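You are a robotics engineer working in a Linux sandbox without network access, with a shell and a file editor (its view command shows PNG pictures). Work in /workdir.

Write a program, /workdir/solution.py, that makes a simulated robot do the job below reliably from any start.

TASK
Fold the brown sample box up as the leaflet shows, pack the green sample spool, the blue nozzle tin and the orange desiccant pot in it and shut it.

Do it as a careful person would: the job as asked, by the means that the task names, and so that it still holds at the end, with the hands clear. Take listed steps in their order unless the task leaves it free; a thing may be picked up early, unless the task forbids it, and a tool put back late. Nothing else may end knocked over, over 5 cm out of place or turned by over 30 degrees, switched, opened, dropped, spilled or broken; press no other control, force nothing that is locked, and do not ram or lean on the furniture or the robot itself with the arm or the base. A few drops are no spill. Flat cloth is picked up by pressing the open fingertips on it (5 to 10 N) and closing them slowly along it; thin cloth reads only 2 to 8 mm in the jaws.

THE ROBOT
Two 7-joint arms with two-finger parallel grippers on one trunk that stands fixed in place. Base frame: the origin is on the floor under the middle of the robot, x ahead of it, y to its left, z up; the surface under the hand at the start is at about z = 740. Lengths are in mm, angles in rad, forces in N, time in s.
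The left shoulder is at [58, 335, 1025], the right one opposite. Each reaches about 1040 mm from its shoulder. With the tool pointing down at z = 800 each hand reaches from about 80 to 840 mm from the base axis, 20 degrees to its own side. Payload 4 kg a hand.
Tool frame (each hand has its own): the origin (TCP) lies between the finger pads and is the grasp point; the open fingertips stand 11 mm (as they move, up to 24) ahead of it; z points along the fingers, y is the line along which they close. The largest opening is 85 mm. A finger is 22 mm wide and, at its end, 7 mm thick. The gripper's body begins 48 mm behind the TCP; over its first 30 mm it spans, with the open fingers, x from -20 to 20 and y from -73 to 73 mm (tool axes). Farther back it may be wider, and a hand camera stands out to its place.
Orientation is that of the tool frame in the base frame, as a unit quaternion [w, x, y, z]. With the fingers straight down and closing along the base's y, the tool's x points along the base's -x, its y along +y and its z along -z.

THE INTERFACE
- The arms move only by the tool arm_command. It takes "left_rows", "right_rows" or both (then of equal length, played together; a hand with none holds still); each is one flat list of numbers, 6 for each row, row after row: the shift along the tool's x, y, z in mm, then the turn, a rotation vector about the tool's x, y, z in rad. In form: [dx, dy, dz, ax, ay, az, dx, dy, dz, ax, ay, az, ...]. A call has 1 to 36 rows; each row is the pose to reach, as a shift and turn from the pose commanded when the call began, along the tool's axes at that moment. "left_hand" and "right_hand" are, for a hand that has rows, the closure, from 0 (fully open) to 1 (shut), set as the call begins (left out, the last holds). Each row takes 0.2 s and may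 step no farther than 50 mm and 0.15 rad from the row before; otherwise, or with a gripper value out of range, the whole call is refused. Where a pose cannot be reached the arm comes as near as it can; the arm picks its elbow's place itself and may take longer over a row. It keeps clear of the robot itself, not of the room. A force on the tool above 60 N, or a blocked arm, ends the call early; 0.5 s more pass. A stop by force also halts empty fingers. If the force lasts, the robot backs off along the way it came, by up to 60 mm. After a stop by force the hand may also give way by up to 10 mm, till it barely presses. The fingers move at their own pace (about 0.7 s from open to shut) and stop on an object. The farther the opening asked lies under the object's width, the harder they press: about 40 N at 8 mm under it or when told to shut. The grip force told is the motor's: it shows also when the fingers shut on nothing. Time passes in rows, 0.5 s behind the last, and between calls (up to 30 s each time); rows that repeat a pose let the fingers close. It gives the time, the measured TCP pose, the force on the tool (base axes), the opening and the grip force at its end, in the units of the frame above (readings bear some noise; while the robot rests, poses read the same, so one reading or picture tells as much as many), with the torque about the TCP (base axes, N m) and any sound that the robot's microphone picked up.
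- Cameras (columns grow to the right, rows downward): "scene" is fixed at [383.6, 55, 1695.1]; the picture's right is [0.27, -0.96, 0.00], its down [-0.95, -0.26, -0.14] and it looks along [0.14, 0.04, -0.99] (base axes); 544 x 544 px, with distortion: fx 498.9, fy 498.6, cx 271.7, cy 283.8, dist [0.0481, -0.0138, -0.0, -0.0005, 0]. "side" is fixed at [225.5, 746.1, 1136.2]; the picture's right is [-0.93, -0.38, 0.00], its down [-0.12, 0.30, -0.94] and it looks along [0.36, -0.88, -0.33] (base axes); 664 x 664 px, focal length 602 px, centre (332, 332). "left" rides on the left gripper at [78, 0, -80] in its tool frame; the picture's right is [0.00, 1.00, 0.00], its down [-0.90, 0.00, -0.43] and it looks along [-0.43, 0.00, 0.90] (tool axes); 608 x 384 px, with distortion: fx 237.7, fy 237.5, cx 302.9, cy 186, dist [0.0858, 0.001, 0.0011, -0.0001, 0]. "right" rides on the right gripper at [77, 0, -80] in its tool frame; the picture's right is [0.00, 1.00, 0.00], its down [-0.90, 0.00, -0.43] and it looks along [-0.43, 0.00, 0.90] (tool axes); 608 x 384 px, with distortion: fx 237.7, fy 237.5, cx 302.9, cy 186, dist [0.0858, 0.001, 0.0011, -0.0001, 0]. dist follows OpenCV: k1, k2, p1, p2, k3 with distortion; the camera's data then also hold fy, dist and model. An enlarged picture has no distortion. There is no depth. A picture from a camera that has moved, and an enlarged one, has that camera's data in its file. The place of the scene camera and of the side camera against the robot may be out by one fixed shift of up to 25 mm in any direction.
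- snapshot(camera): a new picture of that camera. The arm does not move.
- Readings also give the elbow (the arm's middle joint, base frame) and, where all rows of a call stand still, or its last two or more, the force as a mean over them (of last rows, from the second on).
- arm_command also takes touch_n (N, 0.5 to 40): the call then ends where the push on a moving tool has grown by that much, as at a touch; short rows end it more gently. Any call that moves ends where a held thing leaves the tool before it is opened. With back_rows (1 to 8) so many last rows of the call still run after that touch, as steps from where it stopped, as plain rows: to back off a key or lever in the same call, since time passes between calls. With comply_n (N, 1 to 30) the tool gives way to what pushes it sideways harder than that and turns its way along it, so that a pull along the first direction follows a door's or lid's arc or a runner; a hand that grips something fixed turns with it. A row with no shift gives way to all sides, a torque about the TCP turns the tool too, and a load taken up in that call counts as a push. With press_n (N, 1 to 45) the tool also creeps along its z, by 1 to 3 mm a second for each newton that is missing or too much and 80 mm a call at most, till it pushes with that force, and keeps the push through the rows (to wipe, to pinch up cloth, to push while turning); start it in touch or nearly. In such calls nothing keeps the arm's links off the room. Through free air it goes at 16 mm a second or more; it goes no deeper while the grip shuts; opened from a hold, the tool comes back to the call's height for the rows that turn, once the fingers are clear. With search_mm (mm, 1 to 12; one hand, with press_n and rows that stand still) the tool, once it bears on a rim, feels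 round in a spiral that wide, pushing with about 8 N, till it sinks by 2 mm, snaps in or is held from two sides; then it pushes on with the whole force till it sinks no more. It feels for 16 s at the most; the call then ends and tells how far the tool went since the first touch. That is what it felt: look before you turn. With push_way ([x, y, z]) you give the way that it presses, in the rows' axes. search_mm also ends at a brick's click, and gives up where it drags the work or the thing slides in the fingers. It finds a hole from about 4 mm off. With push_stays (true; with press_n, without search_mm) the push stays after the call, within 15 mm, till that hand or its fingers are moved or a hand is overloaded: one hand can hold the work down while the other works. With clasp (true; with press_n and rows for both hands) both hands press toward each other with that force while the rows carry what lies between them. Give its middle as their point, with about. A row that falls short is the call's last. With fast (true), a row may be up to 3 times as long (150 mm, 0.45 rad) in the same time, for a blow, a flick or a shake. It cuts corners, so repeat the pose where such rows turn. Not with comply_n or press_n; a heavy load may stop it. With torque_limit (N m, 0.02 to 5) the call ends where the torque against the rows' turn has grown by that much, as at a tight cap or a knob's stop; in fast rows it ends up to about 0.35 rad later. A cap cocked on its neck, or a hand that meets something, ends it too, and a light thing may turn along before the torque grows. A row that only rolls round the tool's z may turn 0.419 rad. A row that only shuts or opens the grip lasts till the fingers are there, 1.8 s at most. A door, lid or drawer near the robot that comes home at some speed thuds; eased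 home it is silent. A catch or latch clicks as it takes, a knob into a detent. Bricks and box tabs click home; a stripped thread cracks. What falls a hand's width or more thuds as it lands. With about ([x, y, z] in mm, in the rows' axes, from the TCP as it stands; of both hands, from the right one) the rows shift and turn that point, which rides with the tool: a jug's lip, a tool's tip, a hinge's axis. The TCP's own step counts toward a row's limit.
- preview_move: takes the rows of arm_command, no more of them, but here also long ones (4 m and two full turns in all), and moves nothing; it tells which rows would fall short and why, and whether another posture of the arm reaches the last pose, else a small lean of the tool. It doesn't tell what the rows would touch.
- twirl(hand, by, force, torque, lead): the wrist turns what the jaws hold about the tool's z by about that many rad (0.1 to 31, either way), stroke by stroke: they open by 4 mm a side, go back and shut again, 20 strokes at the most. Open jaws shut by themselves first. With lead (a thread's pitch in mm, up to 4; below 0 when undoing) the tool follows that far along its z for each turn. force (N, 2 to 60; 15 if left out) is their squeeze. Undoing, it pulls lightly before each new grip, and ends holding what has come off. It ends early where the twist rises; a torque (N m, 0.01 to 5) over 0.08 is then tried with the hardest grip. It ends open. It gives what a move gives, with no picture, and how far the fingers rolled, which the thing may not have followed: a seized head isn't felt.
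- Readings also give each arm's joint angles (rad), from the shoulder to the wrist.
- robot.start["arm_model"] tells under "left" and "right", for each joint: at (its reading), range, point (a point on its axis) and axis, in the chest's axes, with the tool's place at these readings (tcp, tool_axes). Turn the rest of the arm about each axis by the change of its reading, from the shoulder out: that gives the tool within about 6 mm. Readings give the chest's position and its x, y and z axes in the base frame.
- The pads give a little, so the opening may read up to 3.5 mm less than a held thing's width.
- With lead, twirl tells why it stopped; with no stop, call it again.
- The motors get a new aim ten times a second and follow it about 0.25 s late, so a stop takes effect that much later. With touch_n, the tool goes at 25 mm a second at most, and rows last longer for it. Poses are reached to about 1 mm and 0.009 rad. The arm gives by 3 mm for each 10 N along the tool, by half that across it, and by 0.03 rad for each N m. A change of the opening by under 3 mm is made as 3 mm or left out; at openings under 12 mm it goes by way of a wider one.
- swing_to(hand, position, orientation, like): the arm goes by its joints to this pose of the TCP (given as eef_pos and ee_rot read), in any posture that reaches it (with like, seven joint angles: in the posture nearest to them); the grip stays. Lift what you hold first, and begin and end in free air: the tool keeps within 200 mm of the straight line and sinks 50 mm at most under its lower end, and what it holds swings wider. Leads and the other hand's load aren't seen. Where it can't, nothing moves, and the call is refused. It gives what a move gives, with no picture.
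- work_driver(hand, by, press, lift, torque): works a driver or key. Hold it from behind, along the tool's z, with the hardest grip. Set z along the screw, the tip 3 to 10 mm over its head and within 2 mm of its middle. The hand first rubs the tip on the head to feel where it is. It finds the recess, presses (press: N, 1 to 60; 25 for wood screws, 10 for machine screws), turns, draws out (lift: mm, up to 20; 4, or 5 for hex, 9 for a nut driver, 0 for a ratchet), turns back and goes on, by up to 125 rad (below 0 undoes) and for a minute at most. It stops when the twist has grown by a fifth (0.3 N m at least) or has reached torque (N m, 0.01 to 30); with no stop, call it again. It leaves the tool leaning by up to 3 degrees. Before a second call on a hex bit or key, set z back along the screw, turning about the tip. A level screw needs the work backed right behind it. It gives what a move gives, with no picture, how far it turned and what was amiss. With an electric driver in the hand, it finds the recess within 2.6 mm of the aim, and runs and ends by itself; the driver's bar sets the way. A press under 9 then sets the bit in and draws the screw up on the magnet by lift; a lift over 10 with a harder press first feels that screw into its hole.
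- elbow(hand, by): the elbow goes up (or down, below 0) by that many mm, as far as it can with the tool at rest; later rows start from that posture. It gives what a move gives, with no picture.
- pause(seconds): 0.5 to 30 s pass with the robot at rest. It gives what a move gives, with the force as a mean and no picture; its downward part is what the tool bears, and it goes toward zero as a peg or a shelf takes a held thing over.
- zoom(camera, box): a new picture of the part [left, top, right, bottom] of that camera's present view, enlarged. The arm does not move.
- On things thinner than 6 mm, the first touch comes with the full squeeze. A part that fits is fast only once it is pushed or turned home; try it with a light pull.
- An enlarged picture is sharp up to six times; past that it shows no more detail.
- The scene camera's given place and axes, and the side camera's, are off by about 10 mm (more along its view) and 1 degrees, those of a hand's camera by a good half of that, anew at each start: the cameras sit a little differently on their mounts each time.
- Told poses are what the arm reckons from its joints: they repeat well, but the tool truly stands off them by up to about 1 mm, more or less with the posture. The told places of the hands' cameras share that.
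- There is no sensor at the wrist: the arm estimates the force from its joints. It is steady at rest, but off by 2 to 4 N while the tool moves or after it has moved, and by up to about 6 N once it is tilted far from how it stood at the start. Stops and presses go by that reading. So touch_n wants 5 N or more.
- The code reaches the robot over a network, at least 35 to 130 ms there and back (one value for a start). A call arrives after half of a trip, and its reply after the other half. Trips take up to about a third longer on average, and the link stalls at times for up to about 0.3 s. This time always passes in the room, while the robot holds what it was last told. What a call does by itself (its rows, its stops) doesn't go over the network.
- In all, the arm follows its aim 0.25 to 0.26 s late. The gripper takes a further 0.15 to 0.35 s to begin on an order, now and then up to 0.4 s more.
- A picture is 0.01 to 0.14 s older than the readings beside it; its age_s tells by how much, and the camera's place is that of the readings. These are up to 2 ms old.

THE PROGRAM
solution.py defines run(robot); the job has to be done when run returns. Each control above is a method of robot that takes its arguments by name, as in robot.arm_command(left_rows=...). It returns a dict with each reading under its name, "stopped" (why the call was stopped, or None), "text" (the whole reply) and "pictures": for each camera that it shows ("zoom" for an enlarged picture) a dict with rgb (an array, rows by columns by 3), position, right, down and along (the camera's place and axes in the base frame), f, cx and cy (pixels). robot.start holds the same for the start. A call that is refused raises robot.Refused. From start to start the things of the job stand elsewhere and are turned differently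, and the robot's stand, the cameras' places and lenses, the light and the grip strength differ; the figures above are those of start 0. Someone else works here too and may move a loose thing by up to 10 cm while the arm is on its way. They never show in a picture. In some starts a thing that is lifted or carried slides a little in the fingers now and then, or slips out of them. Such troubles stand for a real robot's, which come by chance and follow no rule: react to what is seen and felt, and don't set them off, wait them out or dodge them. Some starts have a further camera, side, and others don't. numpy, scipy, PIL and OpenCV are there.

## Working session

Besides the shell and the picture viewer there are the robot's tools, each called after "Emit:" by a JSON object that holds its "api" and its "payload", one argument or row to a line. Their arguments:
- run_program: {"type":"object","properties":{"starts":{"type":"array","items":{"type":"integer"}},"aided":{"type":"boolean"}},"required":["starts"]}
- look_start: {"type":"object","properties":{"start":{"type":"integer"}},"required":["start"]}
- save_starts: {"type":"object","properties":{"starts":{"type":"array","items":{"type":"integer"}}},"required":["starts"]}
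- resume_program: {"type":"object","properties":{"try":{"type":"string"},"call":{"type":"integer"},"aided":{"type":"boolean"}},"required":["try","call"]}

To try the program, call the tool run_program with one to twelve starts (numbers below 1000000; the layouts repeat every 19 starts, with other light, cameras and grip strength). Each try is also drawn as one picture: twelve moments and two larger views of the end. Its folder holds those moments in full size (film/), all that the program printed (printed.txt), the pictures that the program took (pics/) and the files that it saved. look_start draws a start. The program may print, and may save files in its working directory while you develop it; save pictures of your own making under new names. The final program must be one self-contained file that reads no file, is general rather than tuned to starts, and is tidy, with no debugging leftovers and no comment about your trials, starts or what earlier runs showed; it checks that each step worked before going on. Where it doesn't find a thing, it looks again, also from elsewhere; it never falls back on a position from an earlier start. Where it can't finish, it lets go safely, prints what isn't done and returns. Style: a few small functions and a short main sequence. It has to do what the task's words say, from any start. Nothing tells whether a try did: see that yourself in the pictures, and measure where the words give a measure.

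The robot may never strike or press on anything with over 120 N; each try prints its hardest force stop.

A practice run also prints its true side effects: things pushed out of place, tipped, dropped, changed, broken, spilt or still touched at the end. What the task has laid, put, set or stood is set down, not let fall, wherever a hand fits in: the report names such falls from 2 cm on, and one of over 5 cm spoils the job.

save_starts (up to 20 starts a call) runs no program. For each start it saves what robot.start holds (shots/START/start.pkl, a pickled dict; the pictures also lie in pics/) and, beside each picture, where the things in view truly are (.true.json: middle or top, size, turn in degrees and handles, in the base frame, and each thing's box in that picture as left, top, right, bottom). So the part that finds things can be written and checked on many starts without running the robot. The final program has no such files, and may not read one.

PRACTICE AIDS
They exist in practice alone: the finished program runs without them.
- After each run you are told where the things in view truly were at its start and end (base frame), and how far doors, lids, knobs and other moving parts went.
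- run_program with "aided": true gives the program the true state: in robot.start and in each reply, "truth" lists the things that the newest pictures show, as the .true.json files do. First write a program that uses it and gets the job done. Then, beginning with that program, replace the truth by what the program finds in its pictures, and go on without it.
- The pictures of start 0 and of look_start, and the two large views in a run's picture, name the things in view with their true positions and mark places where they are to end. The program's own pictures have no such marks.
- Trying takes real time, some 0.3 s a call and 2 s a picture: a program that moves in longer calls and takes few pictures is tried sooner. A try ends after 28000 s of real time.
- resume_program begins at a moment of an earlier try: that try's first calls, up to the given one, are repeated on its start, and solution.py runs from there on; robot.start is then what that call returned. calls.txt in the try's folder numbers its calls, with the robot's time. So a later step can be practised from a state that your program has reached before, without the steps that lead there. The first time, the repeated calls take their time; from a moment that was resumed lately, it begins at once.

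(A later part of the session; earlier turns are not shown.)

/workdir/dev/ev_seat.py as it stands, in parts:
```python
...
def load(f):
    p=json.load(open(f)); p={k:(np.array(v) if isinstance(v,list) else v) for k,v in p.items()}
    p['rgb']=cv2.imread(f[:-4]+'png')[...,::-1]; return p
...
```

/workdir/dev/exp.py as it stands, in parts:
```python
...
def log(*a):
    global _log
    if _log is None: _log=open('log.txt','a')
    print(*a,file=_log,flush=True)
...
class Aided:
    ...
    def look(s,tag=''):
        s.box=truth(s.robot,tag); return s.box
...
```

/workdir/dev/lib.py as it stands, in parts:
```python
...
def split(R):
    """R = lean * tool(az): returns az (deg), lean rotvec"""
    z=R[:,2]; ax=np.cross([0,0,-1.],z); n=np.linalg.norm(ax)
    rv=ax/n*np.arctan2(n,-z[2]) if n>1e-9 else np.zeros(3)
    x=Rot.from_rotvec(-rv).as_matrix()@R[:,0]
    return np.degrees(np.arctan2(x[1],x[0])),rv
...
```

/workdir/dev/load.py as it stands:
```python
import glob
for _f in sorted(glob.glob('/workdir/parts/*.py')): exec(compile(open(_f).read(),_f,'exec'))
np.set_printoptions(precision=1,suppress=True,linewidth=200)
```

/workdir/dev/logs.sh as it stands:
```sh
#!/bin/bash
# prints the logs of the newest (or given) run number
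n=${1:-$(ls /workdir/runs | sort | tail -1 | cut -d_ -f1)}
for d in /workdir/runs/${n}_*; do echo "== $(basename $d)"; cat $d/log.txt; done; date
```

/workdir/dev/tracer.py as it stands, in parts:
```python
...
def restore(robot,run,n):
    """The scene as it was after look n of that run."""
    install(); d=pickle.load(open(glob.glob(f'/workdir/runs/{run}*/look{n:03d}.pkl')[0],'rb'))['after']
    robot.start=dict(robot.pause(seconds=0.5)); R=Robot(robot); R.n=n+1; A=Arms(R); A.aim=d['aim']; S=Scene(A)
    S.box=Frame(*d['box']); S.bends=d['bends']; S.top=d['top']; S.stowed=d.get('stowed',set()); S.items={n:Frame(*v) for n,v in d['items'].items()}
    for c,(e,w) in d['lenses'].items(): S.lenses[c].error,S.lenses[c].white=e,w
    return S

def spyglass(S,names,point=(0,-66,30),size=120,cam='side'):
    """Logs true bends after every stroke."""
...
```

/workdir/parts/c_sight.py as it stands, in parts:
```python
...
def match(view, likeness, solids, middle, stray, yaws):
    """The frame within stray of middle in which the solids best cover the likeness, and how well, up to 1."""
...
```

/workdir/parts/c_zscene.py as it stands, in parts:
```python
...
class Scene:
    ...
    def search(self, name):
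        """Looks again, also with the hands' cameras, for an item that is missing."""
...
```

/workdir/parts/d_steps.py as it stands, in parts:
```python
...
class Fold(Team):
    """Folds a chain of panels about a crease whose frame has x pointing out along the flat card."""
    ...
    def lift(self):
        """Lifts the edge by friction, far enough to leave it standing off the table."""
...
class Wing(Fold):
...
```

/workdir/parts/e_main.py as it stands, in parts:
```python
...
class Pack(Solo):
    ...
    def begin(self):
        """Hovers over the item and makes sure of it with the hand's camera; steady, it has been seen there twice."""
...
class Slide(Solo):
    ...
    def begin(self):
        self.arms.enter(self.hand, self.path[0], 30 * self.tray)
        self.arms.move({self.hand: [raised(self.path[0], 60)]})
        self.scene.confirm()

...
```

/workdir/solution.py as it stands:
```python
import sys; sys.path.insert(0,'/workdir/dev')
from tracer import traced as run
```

```bash
cd /workdir && dev/logs.sh 142; cat runs/142_start107/printed.txt
```

```text
== 142_start107
  look t33 #22 box [517.1  78.3 -94.3] 
Side  left 8 previews refused 0 (0, 0, (0, 0)) room 27
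  look t100 #51 box [516.2  76.8 -94.6] LS~88 LFE~-24 LBE~-24
Side  right 8 previews refused 0 (0, 0, (0, 0)) room 27
  look t149 #77 box [516.3  75.5 -94.5] RS~88 RFE~-24 RBE~-24
Ears  left 10 previews refused 0 (180, array([-7.1, -7.1])) room 35
  look t198 #96 box [516.5  75.5 -94.5] LFE~86 LBE~86
Ears  right 10 previews refused 0 (90, (0, 0)) room 32
  look t247 #115 box [516.5  75.9 -94.7] RFE~86 RBE~86
Front  left 15 previews refused 0 (0, 0, (0, 0)) room 43
  look t295 #138 box [517.6  76.4 -94.8] fw~49 top~24 iw~7
Lock  right 20 previews refused 2 (35, 90, 10) room 36
   t328 #157  heard: click, click
  look t339 #164 box [515.6  76.  -94.4] fw~90 top~84 iw~96
Pack green sample spool left 4 previews refused 0 56
   hover 0.81 [2. 2.] None
  look t360 #177 box [515.5  76.  -94.4] 
Pack blue nozzle tin right 9 previews refused 1 59
   hover 0.84 [-2. -4.] None
  look t379 #191 box [515.4  75.8 -94.4] 
Pack orange desiccant pot right 9 previews refused 8 35
   hover 0.86 [ 0. -4.] None
  look t400 #212 box [515.5  76.1 -94.4] 
Slide  left 3 previews refused 0 
  look t421 #227 box [506.2 -41.7  -0.5] 
Wing  right 15 previews refused 10 (0, 0, (0, 22)) room 30
  look t481 #265 box [506.2 -41.7  -0.5] LW~8
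  NOT DONE
Wing  right 13 previews refused 0 (0, 0, (0, 12)) room 31
   t494 #271  right hand out of reach, approached as far as the arm can: row 14 (row 14: the arm would meet the other arm; short by 9.
  ! Wing: a pose is out of reach
   t495 #272  right hand out of reach, approached as far as the arm can: row 2 (row 2: the arm would meet the other arm; short by 9.0 
   ! #276 swing right [-0.1  0.1  0.1  2.1 -0.   0.9  1.9] t504
  look t504 #278 box [506.2 -41.7  -0.5] LW~15
  NOT DONE
Wing  right 13 previews refused 0 (0, 0, (0, 12)) room 31
   t514 #284  right hand out of reach, approached as far as the arm can: row 14 (row 14: the arm would meet the other arm; short by 4.
  ! Wing: a pose is out of reach
   ! #287 swing right [-0.2  0.1  0.   2.1 -0.   0.9  1.9] t521
  look t524 #291 box [506.1 -41.7  -0.5] LW~15
  NOT DONE
Wing  right 13 previews refused 0 (0, 0, (0, 12)) room 31
   t536 #297  right hand out of reach, approached as far as the arm can: row 14 (row 14: the arm would meet the other arm; short by 7.
  ! Wing: a pose is out of reach
   t537 #298  right hand out of reach, approached as far as the arm can: row 2 (row 2: the arm would meet the other arm; short by 5.0 
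  look t544 #303 box [505.7 -41.8  -0.5] LW~15
  NOT DONE
  ! Stopped, as the step "left wing" keeps failing. Not done: shutting the lid.
== 142_start83
  look t32 #22 box [600.6  -5.3 -81.2] 
Side  left 10 previews refused 0 (30, 0, (0, 0)) room 27
  look t93 #48 box [600.6  -6.3 -81.2] LS~88 LFE~-24 LBE~-24
Side  right 8 previews refused 0 (0, 0, (0, 0)) room 27
  look t143 #73 box [599.9  -4.  -81.1] RS~88 RFE~-24 RBE~-24
Ears  left 11 previews refused 0 (180, array([-10.,   0.])) room 34
  look t195 #92 box [599.6  -4.  -81.1] LFE~86 LBE~86
Ears  right 11 previews refused 0 (0, array([ 7.1, -7.1])) room 35
  look t248 #111 box [599.4  -3.7 -81.1] RFE~86 RBE~86
Front  left 17 previews refused 0 (-20, 0, (0, -12)) room 35
  look t298 #134 box [602.4  -3.6 -81.4] fw~49 top~24 iw~7
Lock  right 20 previews refused 0 (35, 90, 10) room 36
   t322 #144 stopped in row 3 (right hand): the held thing left the tool; the comma
   t334 #152  heard: click, click
  look t345 #159 box [601.7  -1.5 -81.3] fw~90 top~84 iw~96
Pack green sample spool left 10 previews refused 0 56
   hover 0.92 [ 0. -2.] None
  look t365 #172 box [601.8  -1.7 -81.3] 
Pack blue nozzle tin right 11 previews refused 1 59
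   hover 0.88 [-2.  2.] None
   t375 #180 stopped in row 5 (right hand): the held thing left the tool; the comma
  ! Pack: stopped in row 5 (right hand): the held thing left the tool; the commanded pose is now the measured one
  look t378 #184 box [601.8  -1.8 -81.2] 
  NOT DONE
Pack blue nozzle tin right 26 previews refused 1 59
   hover 0.88 [-2.  2.] None
  look t396 #198 box [601.8  -2.1 -81.2] 
Pack orange desiccant pot right 11 previews refused 5 35
   hover 0.83 [0. 2.] None
  look t414 #216 box [601.7  -1.6 -81.3] 
Slide  left 3 previews refused 0 
  look t438 #232 box [509.3 -42.3  -0.6] 
Wing  right 15 previews refused 8 (0, 0, (0, 22)) room 30
  look t491 #263 box [509.2 -42.5  -0.7] LW~8
  NOT DONE
Wing  right 13 previews refused 0 (0, 0, (0, 12)) room 31
   t527 #279  right hand out of reach, approached as far as the arm can: row 2 (row 2: the arm would meet the other arm; short by 4.0 
  look t535 #284 box [510.7 -42.7  -0.6] LW~94
Wing  left 13 previews refused 0 (0, 0, (0, 0)) room 28
  look t579 #305 box [510.  -42.1   0.7] RW~94
Flap  left 12 previews refused 0 (0, 0, (0, 0)) room 26
  look t623 #326 box [510.3 -46.    1. ] F~59
Back  left 37 previews refused 2 (85.5, 0) room 24
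  look t665 #348 box [510.2 -45.5   0.6] bw~40
Shut  left 44 previews refused 0 (0, 0, (0, -10)) room 12
  look t696 #366 box [505.3 -45.4   1.3] bw~87 lid~92 F~89
Seat  right 3 previews refused 0 
  look t708 #373 box [511.7 -45.4   1.4] 
  ! The box is folded, packed and shut.
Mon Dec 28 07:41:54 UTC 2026
```

View /workdir/runs/142_start107/film.png

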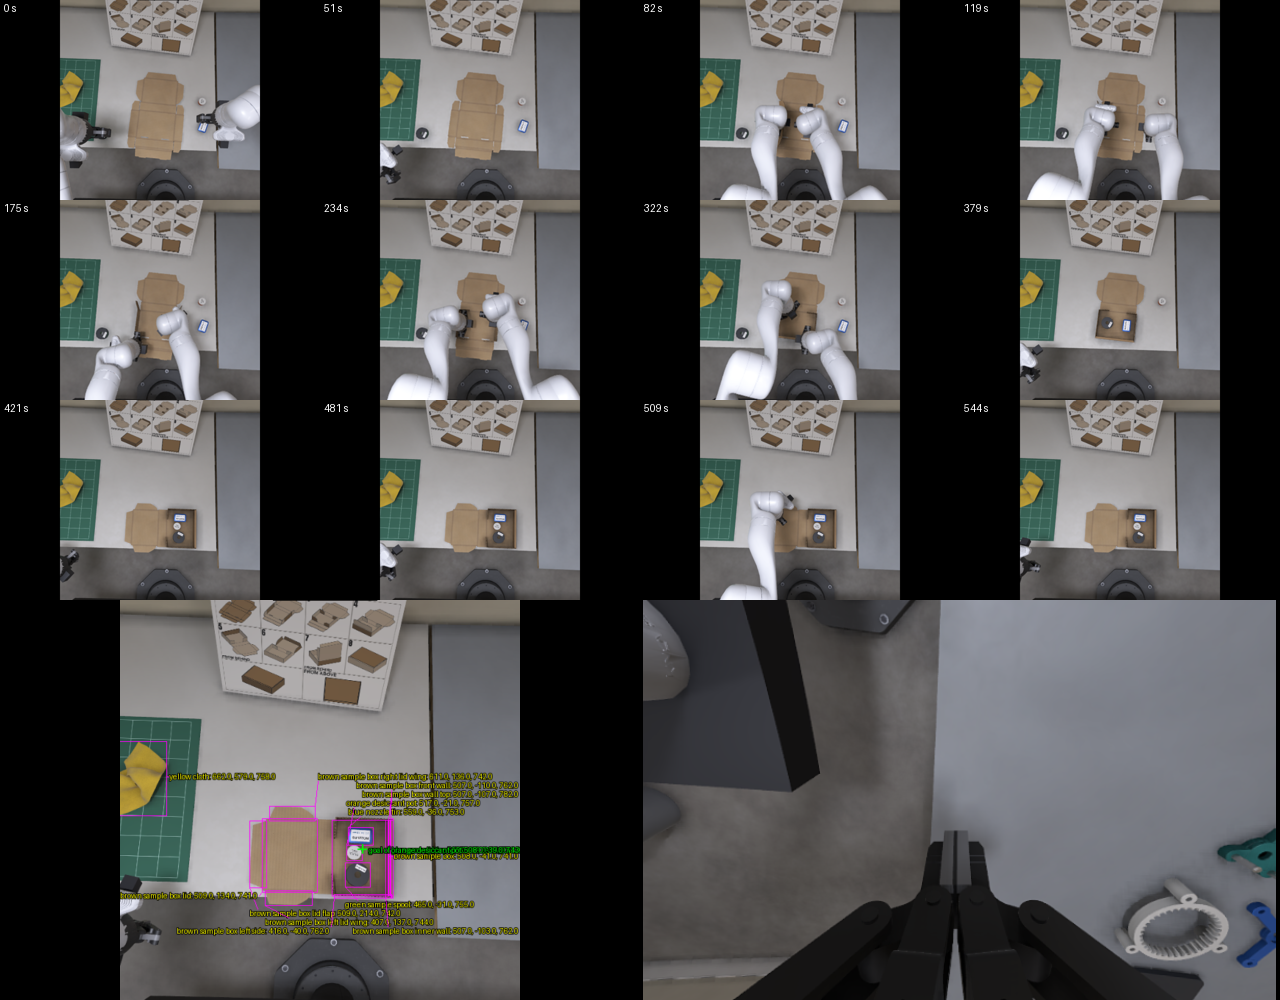

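```bash
cd /workdir && python3 - <<'E'
import glob,re
for f in sorted(glob.glob('runs/*/log.txt')):
    n=int(f.split('/')[1][:3])
    if n<100: continue
    L=open(f).read().split('\n')
    for i,l in enumerate(L):
        if l.startswith('Wing'):
            j=i+1; ex=[]
            while j<len(L) and not L[j].startswith('  look'): ex.append(L[j].strip()[:60]); j+=1
            if j<len(L) and 'LW' in L[j] or 'LLW' in L[j]:
                m=re.search(r'box \[(.*?)\]',L[j])
                print(f.split('/')[1],l[5:70],'|',m[1],L[j].split(']')[-1][:30], 'NOT' if 'NOT' in L[j+1] else '', ex[:1])
E
```

```text
103_start40  left 14 (0, 0, (0, 0)) room 31 | 491. -38.  -1.  LW=94~78  []
103_start41  right 13 (0, 0, (0, 12)) room 31 | 488.3 -41.2   0.   LW=92~94  []
103_start42  left 14 (0, 0, (0, 0)) room 31 | 534.  -40.5  -0.7  LW=95~94  []
103_start43  right 15 (0, 0, (0, 22)) room 30 | 490.3 -39.9   0.1  LW=10~16 NOT []
103_start43  right 13 (0, 0, (0, 12)) room 31 | 490.8 -39.8   0.   LW=93~94  []
103_start46  left 13 (0, 0, (0, 0)) room 31 | 444.9 -66.7 -11.6  LW=94~94  []
103_start50  right 13 (0, 0, (0, 12)) room 31 | 489.1 -40.8   0.1  LW=90~94  ['t451 #232  right hand out of reach, approached as far as the']
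108_start45  right 13 (0, 0, (0, 12)) room 31 | 491.  -42.1   0.4  LW=93~94  ['t481 #237  right hand out of reach, approached as far as the']
108_start47  left 12 (0, 0, (0, 0)) room 31 | 439.9 -12.6  -1.1  LW=94~86  []
108_start48  left 14 (12, 0, (0, 0)) room 31 | 487.9 -38.9  -0.9  LW=93~86  []
108_start51  left 14 (12, 0, (0, 0)) room 31 | 488.7 -38.   -0.4  LW=2~0 NOT ['! Wing: the edge slips off the fingers']
108_start51  left 14 (0, 0, (0, 0)) room 31 | 488.9 -37.4  -0.7  LW=90~94  []
108_start53  right 13 (0, 0, (0, 12)) room 31 | 489.4 -41.1  -0.2  LW=93~94  []
108_start54  left 13 (12, 0, (0, 0)) room 31 | 461.3 -40.2  -0.4  LW=93~94  []
109_start38  right 15 (0, 0, (0, 22)) room 30 | 486.9 -40.1  -0.1  LW=91~94  []
109_start39  left 14 (12, 0, (0, 0)) room 31 | 487.5 -40.3  -0.9  LW=93~94  []
109_start44  left 14 (0, 0, (0, 0)) room 31 | 487.  -38.6  -1.   LW=92~94  []
109_start49  left 14 (12, 0, (0, 0)) room 31 | 488.5 -38.9  -1.   LW=93~94  []
109_start52  left 14 (0, 0, (0, 0)) room 31 | 488.2 -39.1  -0.8  LW=8~0 NOT []
109_start52  right 13 (0, 0, (0, 12)) room 31 | 489.2 -39.2  -0.7  LW=92~94  []
109_start55  left 14 (0, 0, (0, 0)) room 31 | 487.6 -37.6  -1.   LW=93~94  []
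109_start56  left 14 (0, 0, (0, 0)) room 31 | 489.2 -38.1  -0.6  LW=92~94  []
112_start39  left 14 (0, 0, (0, 0)) room 31 | 489.9 -39.5  -1.2  LW=6~8 NOT []
112_start39  right 13 (0, 0, (0, 12)) room 31 | 490.5 -39.3  -1.6  LW=90~94  []
142_start107  right 15 previews refused 10 (0, 0, (0, 22)) room 30 | 506.2 -41.7  -0.5  LW~8 NOT []
142_start107  right 13 previews refused 0 (0, 0, (0, 12)) room 31 | 506.2 -41.7  -0.5  LW~15 NOT ['t494 #271  right hand out of reach, approached as far as the']
142_start107  right 13 previews refused 0 (0, 0, (0, 12)) room 31 | 506.1 -41.7  -0.5  LW~15 NOT ['t514 #284  right hand out of reach, approached as far as the']
142_start107  right 13 previews refused 0 (0, 0, (0, 12)) room 31 | 505.7 -41.8  -0.5  LW~15 NOT ['t536 #297  right hand out of reach, approached as far as the']
142_start83  right 15 previews refused 8 (0, 0, (0, 22)) room 30 | 509.2 -42.5  -0.7  LW~8 NOT []
142_start83  right 13 previews refused 0 (0, 0, (0, 12)) room 31 | 510.7 -42.7  -0.6  LW~94  ['t527 #279  right hand out of reach, approached as far as the']
```

```bash
cd /workdir && sed -n 226,280p runs/142_start107/calls.txt | cut -c1-220; grep -c . runs/1[0-4]*/printed.txt | grep -v ':1$' | grep -v ':0$' | head -50
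```

```text
226 421.2 s snapshot
227 421.5 s zoom
228 422.4 s preview_move
229 422.4 s preview_move
230 422.8 s preview_move
231 422.9 s preview_move
232 423.2 s preview_move
233 423.3 s preview_move
234 423.4 s preview_move
235 423.8 s preview_move
236 423.9 s preview_move
237 424.3 s preview_move
238 424.4 s preview_move
239 424.8 s preview_move
240 430.3 s arm_command
241 431.8 s arm_command
242 431.9 s snapshot
243 433.3 s arm_command
244 438.0 s arm_command
245 443.3 s arm_command
246 444.2 s arm_command
247 445.6 s arm_command
248 446.6 s arm_command
249 449.3 s arm_command
250 450.4 s arm_command
251 451.6 s arm_command
252 452.5 s arm_command
253 454.5 s arm_command
254 456.3 s arm_command
255 458.8 s pause
256 460.0 s arm_command
257 463.4 s arm_command
258 469.9 s pause
259 473.1 s arm_command
260 474.2 s arm_command
261 477.7 s arm_command
262 478.4 s arm_command
263 481.4 s arm_command
264 481.5 s snapshot
265 481.9 s zoom
266 482.8 s preview_move
267 486.7 s arm_command
268 488.2 s arm_command
269 488.2 s snapshot
270 489.7 s arm_command
271 493.8 s arm_command
272 494.8 s arm_command
273 495.5 s arm_command
274 498.3 s arm_command
275 501.8 s arm_command
276 504.1 s swing_to
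277 504.2 s snapshot
278 504.6 s zoom
279 505.7 s preview_move
280 508.2 s arm_command
runs/115_start67/printed.txt:2
runs/115_start71/printed.txt:2
runs/115_start72/printed.txt:5
runs/115_start74/printed.txt:2
runs/116_start84/printed.txt:2
runs/117_start83/printed.txt:7
runs/118_start84/printed.txt:7
runs/119_start83/printed.txt:17
runs/120_start84/printed.txt:14
runs/121_start84/printed.txt:3
runs/122_start84/printed.txt:8
runs/123_start84/printed.txt:10
runs/124_start83/printed.txt:4
runs/125_start88/printed.txt:2
runs/133_start1004/printed.txt:2
runs/133_start103/printed.txt:3
runs/133_start1073/printed.txt:5
runs/137_start107/printed.txt:3
runs/137_start96/printed.txt:2
runs/137_start99/printed.txt:2
runs/138_start107/printed.txt:18
runs/139_start107/printed.txt:16
```

```bash
cd /workdir && python3 - <<'E'
import glob,re,collections
tot=collections.Counter(); bad=collections.Counter()
for f in sorted(glob.glob('runs/*/log.txt')):
    n=int(f.split('/')[1][:3])
    if n<100: continue
    L=open(f).read().split('\n'); key=None
    for i,l in enumerate(L):
        if re.match('[A-Z][a-z]+ ',l): key=l.split()[0]
        if l.startswith('  look') and key:
            k=key+(' L' if 'LW' in l else ' R' if 'RW' in l else '')*(key=='Wing'); tot[k]+=1; bad[k]+= 'NOT DONE' in L[i+1]; key=None
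print({k:(bad[k],tot[k]) for k in tot})
for d in sorted(glob.glob('runs/*')):
    n=int(d.split('/')[1][:3])
    if n in (114,115,116,125,133,137):
        C=[l.split() for l in open(d+'/calls.txt') if l[0].isdigit()]
        seq='';seg=[]
        for c in C:
            if c[3]=='zoom': seq+=' %d/%d/%d'%(sum(x=='arm_command' for x in seg),sum(x=='pause' for x in seg),sum(x=='preview_move' for x in seg)); seg=[]
            else: seg.append(c[3])
        s=seq.split()
        print(d[5:],len(s),' '.join(s[-8:]))
E
```

```text
{'Shut': (4, 31), 'Seat': (0, 24), 'Side': (0, 42), 'Ears': (0, 42), 'Front': (0, 21), 'Lock': (0, 21), 'Pack': (5, 71), 'Slide': (0, 28), 'Wing L': (9, 30), 'Wing R': (0, 21), 'Flap': (0, 21), 'Back': (0, 21), 'Lay': (0, 13), 'Stand': (14, 14), 'Shift': (0, 42)}
114_start57 19 7/0/8 16/2/22 15/2/1 15/2/1 15/2/1 15/1/3 14/0/1 3/0/1
114_start58 18 8/0/14 7/0/5 26/2/12 16/2/1 15/2/1 15/1/3 14/0/1 3/0/1
114_start59 19 8/0/1 7/0/14 16/2/27 15/2/1 15/2/1 15/1/3 14/0/1 3/0/1
114_start60 18 8/0/16 7/0/7 16/2/10 16/2/1 15/2/1 15/1/3 14/0/1 3/0/1
114_start61 18 8/0/13 7/0/9 16/2/8 15/2/1 16/2/1 16/1/3 14/0/1 3/0/1
114_start62 20 7/0/6 16/2/22 15/2/1 16/2/1 16/2/1 15/1/3 14/0/1 3/0/1
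114_start63 19 8/0/12 7/0/10 24/2/7 15/2/1 23/2/1 15/1/3 14/0/1 3/0/1
114_start64 18 8/0/6 7/0/8 16/2/12 17/2/1 15/2/1 15/1/3 14/0/1 3/0/1
114_start65 19 8/0/1 7/0/34 21/2/1 16/2/4 20/2/1 16/1/3 14/0/1 3/0/1
114_start66 20 8/0/1 7/0/5 21/2/1 16/2/1 15/2/1 15/1/3 13/0/1 3/0/1
115_start67 20 8/0/11 7/0/5 25/2/12 16/2/1 15/2/1 15/1/3 14/0/1 3/0/1
115_start68 18 8/0/15 7/0/5 16/2/12 17/2/1 15/2/1 15/1/3 14/0/1 3/0/1
115_start69 18 8/0/9 7/0/7 17/2/12 16/2/1 15/2/1 15/1/3 14/0/1 3/0/1
115_start70 19 8/0/14 7/0/10 16/2/12 17/2/1 15/2/1 15/1/3 14/0/1 3/0/1
115_start71 20 7/0/12 21/0/7 15/2/1 15/2/1 15/2/1 15/1/3 14/0/1 3/0/1
115_start72 21 15/2/1 15/2/1 15/1/3 14/0/1 2/0/1 2/0/1 2/0/1 2/0/1
115_start73 18 8/0/18 7/0/10 16/2/13 16/2/1 15/2/1 15/1/3 14/0/1 3/0/1
115_start74 19 10/0/3 7/0/14 16/2/7 15/2/1 19/2/1 15/1/3 14/0/1 3/0/1
115_start75 19 8/0/3 7/0/10 21/2/7 15/2/1 15/2/1 15/1/3 14/0/1 3/0/1
116_start76 18 8/0/1 7/0/7 21/2/22 15/2/1 15/2/1 15/1/3 14/0/1 3/0/1
116_start77 18 8/0/14 7/0/5 16/2/12 16/2/1 15/2/1 15/1/3 14/0/1 3/0/1
116_start78 18 8/0/1 7/0/10 16/2/23 16/2/1 15/2/1 15/1/3 14/0/1 3/0/1
116_start79 18 8/0/16 7/0/5 17/2/8 15/2/1 15/2/1 15/1/3 14/0/1 3/0/1
116_start80 18 8/0/12 7/0/6 16/2/5 16/2/1 15/2/1 16/1/3 14/0/1 3/0/1
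116_start81 19 7/0/8 17/2/22 16/2/1 15/2/1 15/2/1 15/1/3 14/0/1 3/0/1
116_start82 18 8/0/12 7/0/10 20/2/7 16/2/1 19/2/1 15/1/3 14/0/1 3/0/1
116_start83 20 16/2/10 15/2/1 15/2/1 15/2/1 15/1/3 14/0/1 13/0/1 3/0/1
116_start84 20 7/0/31 10/0/1 16/2/1 15/2/1 16/2/1 16/1/3 14/0/1 3/0/1
116_start91 18 8/0/1 7/0/10 16/2/1 15/2/1 15/2/1 15/1/3 14/0/1 3/0/1
125_start102 18 8/0/6 7/0/6 16/2/12 16/2/1 15/2/1 15/1/3 14/0/1 3/0/1
125_start103 11 16/2/1 15/2/1 14/2/3 13/2/1 18/2/7 26/0/1 8/0/1 8/0/1
125_start110 18 8/0/1 7/0/10 15/2/1 15/2/1 20/2/1 15/1/3 14/0/1 3/0/1
125_start85 19 8/0/1 7/0/5 16/2/1 16/2/1 15/2/1 15/1/3 13/0/1 3/0/1
125_start86 19 8/0/11 7/0/5 17/2/12 16/2/1 15/2/1 15/1/3 14/0/1 3/0/1
125_start87 18 8/0/15 7/0/5 20/2/12 16/2/1 15/2/1 15/1/3 14/0/1 3/0/1
125_start88 20 7/0/5 25/2/12 15/2/1 15/2/1 15/2/1 15/1/3 14/0/1 3/0/1
125_start89 19 8/0/14 7/0/10 16/2/12 16/2/1 15/2/1 15/1/3 14/0/1 3/0/1
125_start90 19 8/0/13 7/0/11 20/2/7 15/2/1 15/2/1 15/1/3 14/0/1 3/0/1
125_start92 18 8/0/18 7/0/10 16/2/10 16/2/1 15/2/1 15/1/3 14/0/1 3/0/1
125_start93 19 7/0/10 7/0/5 17/2/5 15/2/1 15/2/1 15/1/3 14/0/1 3/0/1
125_start94 19 8/0/4 7/0/10 17/2/7 15/2/1 15/2/1 15/1/3 14/0/1 3/0/1
133_start1004 19 8/0/18 7/0/10 20/2/12 16/2/1 15/2/1 15/1/3 14/0/1 3/0/1
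133_start103 21 8/0/1 7/0/34 17/2/1 15/2/1 16/2/1 16/1/3 14/0/1 3/0/1
133_start1031 19 7/0/8 21/2/22 16/2/1 15/2/1 15/2/1 15/1/3 14/0/1 3/0/1
133_start1038 19 7/0/5 17/2/12 15/2/1 16/2/1 15/2/1 15/1/3 14/0/1 3/0/1
133_start1073 24 7/0/5 17/2/14 16/2/1 15/2/1 15/2/1 15/1/5 13/0/1 3/0/1
133_start1103 18 8/0/13 7/0/5 24/2/12 16/2/1 15/2/1 15/1/3 14/0/1 3/0/1
133_start1113 18 8/0/15 7/0/5 16/2/12 16/2/1 15/2/1 15/1/3 14/0/1 3/0/1
133_start1116 19 8/0/14 7/0/11 20/2/7 15/2/1 20/2/1 15/1/3 14/0/1 3/0/1
133_start1124 19 7/0/5 21/2/10 15/2/1 16/2/1 15/2/1 15/1/3 14/0/1 3/0/1
133_start1128 20 7/0/6 7/0/6 17/2/5 15/2/1 15/2/1 15/1/3 14/0/1 3/0/1
137_start100 19 7/0/8 21/2/22 16/2/1 15/2/1 19/2/1 15/1/3 14/0/1 3/0/1
137_start101 19 7/0/10 20/2/7 15/2/1 19/2/1 15/2/1 15/1/3 14/0/1 3/0/1
137_start104 19 8/0/1 7/0/5 16/2/9 15/2/1 15/2/1 15/1/5 13/0/1 3/0/1
137_start105 19 8/0/11 7/0/5 21/2/12 16/2/1 19/2/1 15/1/3 14/0/1 3/0/1
137_start106 18 8/0/15 7/0/5 16/2/12 16/2/1 15/2/1 15/1/3 14/0/1 3/0/1
137_start107 19 6/0/9 17/0/10 16/2/5 16/2/1 19/2/1 15/1/3 14/0/1 3/0/1
137_start108 19 8/0/14 7/0/10 16/2/12 17/2/1 15/2/1 15/1/3 14/0/1 3/0/1
137_start95 18 8/0/1 7/0/8 17/2/22 15/2/1 15/2/1 15/1/3 14/0/1 3/0/1
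137_start96 19 8/0/14 7/0/5 24/2/12 16/2/1 15/2/1 15/1/3 14/0/1 3/0/1
137_start97 19 8/0/1 7/0/10 16/2/18 15/2/1 19/2/1 15/1/3 14/0/1 3/0/1
137_start98 19 7/0/5 17/2/10 15/2/1 15/2/1 16/2/1 15/1/3 14/0/1 3/0/1
137_start99 19 8/0/9 7/0/6 16/2/5 15/2/1 15/2/1 16/1/3 14/0/1 3/0/1
```

```bash
cd /workdir && cat dev/exp.py; cat > dev/wingtest.py <<'E'
import tracer
from tracer import *
def run(robot):
    S=restore(robot,'142_start107',227); R=S.arms.robot; load.print=lambda *a:log('  !',*a)
    try:
        step=Wing(S,'left'); log(step.hand,step.choice,step.spot.round(),step.path[0].round(),step.cost,LAST.get('room'))
        lk=spyglass(S,['left wing'],(-100,187,10),140,'scene'); S.brief=0
        trace=Fold.trace
        def tr(T,points):
            for p in points: trace(T,[p]*2 if len(points)>5 else [p]); 
        Fold.trace=tr
        step.begin(); step.lift(); step.end(); S.look(step.bends)
    except Exception: log(traceback.format_exc())
E
printf "import sys; sys.path.insert(0,'/workdir/dev')\nfrom wingtest import run\n" > solution.py; ls runs/142_start107/pics | head -3; ls runs/142_start107/pics | grep -c side
```

```text
from load import *
import pickle
_log=None
def log(*a):
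    global _log
    if _log is None: _log=open('log.txt','a')
    print(*a,file=_log,flush=True)
def short(n): return {'lid':'lid','lid flap':'flap','front wall':'fw','wall top':'top','inner wall':'iw','back wall':'bw'}.get(n,''.join(w[0] for w in n.split()).upper())
TRUE={}
def take(rep):
    new={t['name'].replace('brown sample box ',''):t for t in rep.get('truth',[]) or []}
    TRUE.update(new); return new
def truth(robot,tag='',cam='scene'):
    new=take(robot.snapshot(camera=cam)); b=TRUE['brown sample box']
    log(tag,'BOX',b['centre'],b['yaw'],b['tilt'],' '.join(f"{short(n)}={t['now']:.0f}" for n,t in sorted(new.items()) if abs(t.get('now',0))>0.5))
    return Frame(b['centre'][0],b['centre'][1],b['yaw'])
def resume(robot):
    robot.start=dict(robot.pause(seconds=0.5)); return Arms(robot)
def say(A,F,*hs,tag=''):
    for h in hs: log(f"  {tag} t{A.reading['clock']:.0f} {h[0]} tip",F.local(A.pose(h)[:3]),'give',spin(A.give(h),-F.yaw),'F',spin(A.reading[h+'_contact_force'],-F.yaw),'w',A.opening(h))
_cams={}
def view(robot,p,size=130,cam='side'):
    if cam not in _cams or cam in HANDS: _cams[cam]=robot.snapshot(camera=cam)['pictures'][cam]
    c=_cams[cam]; H,W=c['rgb'].shape[:2]
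    d=p+[0,0,740]-c['position']; z=d@c['along']; u=c['cx']+c['f']*(d@c['right'])/z; v=c['cy']+c['f']*(d@c['down'])/z; r=size*c['f']/z
    return take(robot.zoom(camera=cam,box=[int(max(0,u-r)),int(max(0,v-r)),int(min(W,u+r)),int(min(H,v+r))]))
class Aided:
    """Stands in for the vision."""
    def __init__(s,robot): s.robot=robot; take(robot.start); s.look()
    def look(s,tag=''):
        s.box=truth(s.robot,tag); return s.box
    def item(s,name):
        t=TRUE[name]; return Frame(*t['centre'][:2],t['yaw'])
    def obstacles(s,but=None):
        return np.array([[*t['centre'][:2],t['centre'][2]-740,np.hypot(*t['size'][:2])/2*(0.75 if 'tin' not in n else 1)] for n,t in TRUE.items() if n in ITEMS and n!=but]+[[0,0,-999,1]])

def spy(A):
    """Logs stops and sounds."""
    call=A.call
    def c(control,**k):
        r=call(control,**k)
        h=re.findall('heard:.*',r['text'])
        if r['stopped'] or h or 'short by' in r['text']: log(f"  t{r['clock']:.0f}",(r['stopped'] or '')[:70],h,re.findall('.*short by.*',r['text']))
        return r
    A.call=c; return A
def items(F): log('  items',{n.split()[-1]:(F.local(np.array(t['centre'])-[0,0,740]).round().tolist(),round(wrap(t['yaw']-F.yaw)),t['tilt']) for n,t in TRUE.items() if n in ITEMS})
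000_left.json
000_left.png
000_right.json
2
```

Emit:
{"api": "resume_program", "payload": {
  "try": "142_start107",
  "call": 227,
  "aided": true
}}

```text
start 107: the program ran to its end; ended at 493 s after 100 calls; force stops 0; side effects: none; picture: runs/143_start107/film.png
truly, at the start (base frame, mm): brown sample box middle [520.0, 80.0, 741.0], turned -94.0 degrees; green sample spool middle [473.0, 338.0, 752.0], turned -23.0 degrees; brown sample box inside top [521.0, 80.0, 743.0], turned -94.0 degrees; blue nozzle tin middle [523.0, -150.0, 750.0], turned -20.0 degrees; orange desiccant pot middle [645.0, -144.0, 754.0], turned -12.0 degrees; brown sample box right side middle [511.0, -32.0, 741.0], turned to 0.0 degrees (shut 90.0, open 0.0); brown sample box right back ear middle [600.0, -38.0, 741.0], turned to 0.0 degrees (shut 90.0, open 0.0); brown sample box right front ear middle [420.0, -25.0, 741.0], turned to -0.0 degrees (shut 90.0, open 0.0); brown sample box right lid wing middle [688.0, -35.0, 741.0], turned to 0.0 degrees (shut 90.0, open 0.0); brown sample box back wall middle [609.0, 73.0, 741.0], turned to -0.0 degrees (shut 90.0, open 0.0); brown sample box left front ear middle [437.0, 198.0, 741.0], turned to -0.0 degrees (shut 90.0, open 0.0); brown sample box front wall middle [430.0, 86.0, 741.0], turned to -0.0 degrees (shut 90.0, open 0.0); brown sample box left side middle [528.0, 192.0, 741.0], turned to 0.0 degrees (shut 90.0, open 0.0); brown sample box wall top middle [406.0, 88.0, 741.0], turned to -0.0 degrees (shut 90.0, open 0.0); brown sample box lid middle [693.0, 67.0, 741.0], turned to -0.0 degrees (shut 90.0, open 0.0); brown sample box inner wall middle [383.0, 90.0, 741.0], turned to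 -0.0 degrees (shut 90.0, open 0.0)
truly, at the end (base frame, mm): brown sample box middle [507.0, -40.0, 741.0], turned -1.0 degrees; green sample spool middle [465.0, -30.0, 755.0], turned 65.0 degrees; brown sample box inside top [507.0, -39.0, 743.0], turned -1.0 degrees; blue nozzle tin middle [559.0, -36.0, 753.0], turned 88.0 degrees; orange desiccant pot middle [517.0, -21.0, 757.0], turned 77.0 degrees; brown sample box lid flap middle [510.0, 214.0, 742.0], turned to 0.2 degrees (shut 90.0, open 0.0); brown sample box left lid wing middle [407.0, 138.0, 743.0], turned to 6.8 degrees (shut 90.0, open 0.0); brown sample box left front ear middle [441.0, -106.0, 762.0], turned to 89.5 degrees (shut 90.0, open 0.0); brown sample box lid middle [509.0, 134.0, 741.0], turned to -0.0 degrees (shut 90.0, open 0.0); brown sample box wall top middle [507.0, -106.0, 782.0], turned to 91.9 degrees (shut 90.0, open 0.0); brown sample box front wall middle [507.0, -110.0, 762.0], turned to 89.3 degrees (shut 90.0, open 0.0); brown sample box inner wall middle [507.0, -102.0, 762.0], turned to 87.1 degrees (shut 90.0, open 0.0); yellow cloth middle [662.0, 579.0, 758.0], its own corners [[591.0, 650.0, 743.0], [661.0, 572.0, 743.0], [787.0, 534.0, 743.0], [594.0, 566.0, 743.0]], 25% lying open; brown sample box left side middle [416.0, -39.0, 762.0], turned to 90.5 degrees (shut 90.0, open 0.0); brown sample box right front ear middle [572.0, -107.0, 762.0], turned to 89.5 degrees (shut 90.0, open 0.0); brown sample box right lid wing middle [611.0, 136.0, 742.0], turned to 0.4 degrees (shut 90.0, open 0.0)
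truly, parts that move: brown sample box right side turns from 90 (shut) to 0 (open) degrees: 0 at the start, 0 to 152.8 on the way, 90.5 at the end; brown sample box right back ear turns from 90 (shut) to 0 (open) degrees: 0 at the start, -53 to 152.4 on the way, 88.2 at the end; brown sample box right front ear turns from 90 (shut) to 0 (open) degrees: -0 at the start, -53.1 to 148 on the way, 89.5 at the end; brown sample box right lid wing turns from 90 (shut) to 0 (open) degrees: 0 at the start, 0 to 0.4 on the way, 0.4 at the end; brown sample box back wall turns from 90 (shut) to 0 (open) degrees: -0 at the start, -0.7 to 0.3 on the way, 0 at the end; brown sample box left front ear turns from 90 (shut) to 0 (open) degrees: -0 at the start, -51.2 to 138.9 on the way, 89.5 at the end; brown sample box front wall turns from 90 (shut) to 0 (open) degrees: -0 at the start, -0.1 to 91 on the way, 89.3 at the end; brown sample box left side turns from 90 (shut) to 0 (open) degrees: 0 at the start, 0 to 152.4 on the way, 90.5 at the end
```

```bash
cd /workdir && dev/logs.sh
```

```text
== 143_start107
right (0, 0, (0, 22)) [556. 145.   2. -90.   0.   0.] [372. 146.   3. 180.  -0. -22.] 14.92135442411807 (30, 'right', array([372., 146.,   3., 180.,  -0., -22.]), array([556., 145.,   2., -90.,   0.,   0.]))
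    t447  LW=0 l [ 6.5 -3.4 17.4] w0.0/27N r [ 0.7 -0.6 -0.1] w0.0/26N
    t448  LW=0 l [ 6.5 -3.4 17.4] w0.0/27N r [-0.  -0.1 -0.4] w0.0/27N
    t449  LW=0 l [ 6.5 -3.4 17.4] w0.0/27N r [ 0.5 -0.2 -0.2] w0.0/27N
    t450  LW=-0 l [17.8 -3.  20.9] w0.0/27N r [-11.5  -0.2  -1.3] w0.0/27N
    t451  LW=-0 l [17.7 -3.  20.8] w0.0/27N r [-11.5  -0.2  -1.3] w0.0/27N
    t452  LW=0 l [17.7 -3.  20.8] w0.0/27N r [-11.7  -0.7  -2.9] w0.0/27N
    t453  LW=4 l [17.5 -3.  20.8] w0.0/27N r [-11.3  -0.8  -2.9] w0.0/27N
    t454  LW=7 l [17.4 -3.  20.7] w0.0/27N r [-11.1  -0.8  -3.3] w0.0/27N
    t455  LW=11 l [17.4 -3.  20.7] w0.0/27N r [-11.2  -0.5  -3.8] w0.0/27N
    t456  LW=0 l [16.1 -3.1 20.8] w0.0/27N r [ 0.2 -0.1 -0.1] w0.0/26N
    t457  LW=0 l [16.1 -3.1 20.8] w0.0/27N r [ 0.6 -0.2  0.6] w0.0/26N
    t458  LW=0 l [16.1 -3.1 20.8] w0.0/27N r [ 0.2 -0.  -0.5] w0.0/26N
    t459  LW=0 l [ 3.9 -3.  17.3] w0.0/27N r [ 0.5 -0.5  0.4] w0.0/26N
    t460  LW=0 l [ 4.  -3.  17.3] w0.0/27N r [0.6 0.1 0.2] w0.0/26N
    t460  LW=0 l [ 4.1 -3.  17.3] w0.0/26N r [ 0.5 -0.3 -0.1] w0.0/26N
    t461  LW=0 l [ 4.1 -3.  17.3] w0.0/27N r [ 0.2 -0.2  0.4] w0.0/26N
    t462  LW=0 l [ 4.1 -3.  17.3] w0.0/26N r [ 0.1 -0.3 -0.1] w0.0/26N
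    t463  LW=0 l [ 4.1 -3.1 17.3] w0.0/26N r [ 1.  -0.2  0.4] w0.0/26N
    t464  LW=-0 l [18.3 -3.1 21.7] w0.0/27N r [-14.9   0.1  -1.4] w0.0/27N
    t464  LW=-0 l [18.2 -3.1 21.6] w0.0/27N r [-14.9   0.1  -1.4] w0.0/27N
    t466  LW=0 l [18.2 -3.1 21.6] w0.0/27N r [-14.   -0.4  -2.9] w0.0/27N
    t467  LW=3 l [18.  -3.1 21.6] w0.0/27N r [-13.4  -0.5  -3.6] w0.0/27N
    t468  LW=6 l [17.9 -3.1 21.5] w0.0/27N r [-13.3  -0.2  -4.1] w0.0/27N
    t469  LW=11 l [17.8 -3.1 21.5] w0.0/26N r [-13.1  -0.2  -3.9] w0.0/27N
    t470  LW=14 l [17.6 -3.1 21.5] w0.0/27N r [-13.1   0.   -4. ] w0.0/27N
    t471  LW=18 l [17.4 -3.1 21.4] w0.0/27N r [-13.2   0.1  -4. ] w0.0/27N
    t472  LW=22 l [17.2 -3.1 21.4] w0.0/27N r [-13.3   0.1  -3.4] w0.0/27N
    t473  LW=7 l [16.4 -3.1 21.3] w0.0/27N r [-0.3 -0.2 -0.4] w0.0/26N
    t474  LW=7 l [15.9 -3.1 21.2] w0.0/27N r [ 0.4 -0.2 -0.1] w0.0/26N
    t475  LW=7 l [15.1 -3.1 21. ] w0.0/26N r [ 0.4 -0.1 -0.2] w0.0/26N
    t476  LW=7 l [14.2 -3.1 20.7] w0.0/27N r [0.2 0.4 0.2] w0.0/26N
    t477  LW=7 l [13.3 -3.1 20.5] w0.0/27N r [-0.2  0.2 -0.4] w0.0/26N
    t478  LW=7 l [12.3 -3.1 20.2] w0.0/26N r [0.2 0.1 0.6] w0.0/26N
    t482  LW=7 l [ 2.5 -3.1 17.2] w0.0/26N r [-0.  -0.8  0.5] w0.0/26N
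    t483  LW=7 l [ 2.6 -3.1 17.2] w0.0/26N r [-0.  -0.2 -0.3] w0.0/26N
    t483  LW=7 l [ 2.6 -3.1 17.2] w0.0/27N r [ 0.8 -0.   0.2] w0.0/26N
  look t493 #326 box [505.6 -41.4  -0.6] err [-1.3 -1.4  0.4] LW=7~16 LFE=90 top=92 fw=89 iw=87 LS=90 RFE=90 RBE=88 LBE=84 RS=90
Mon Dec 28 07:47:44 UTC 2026
```

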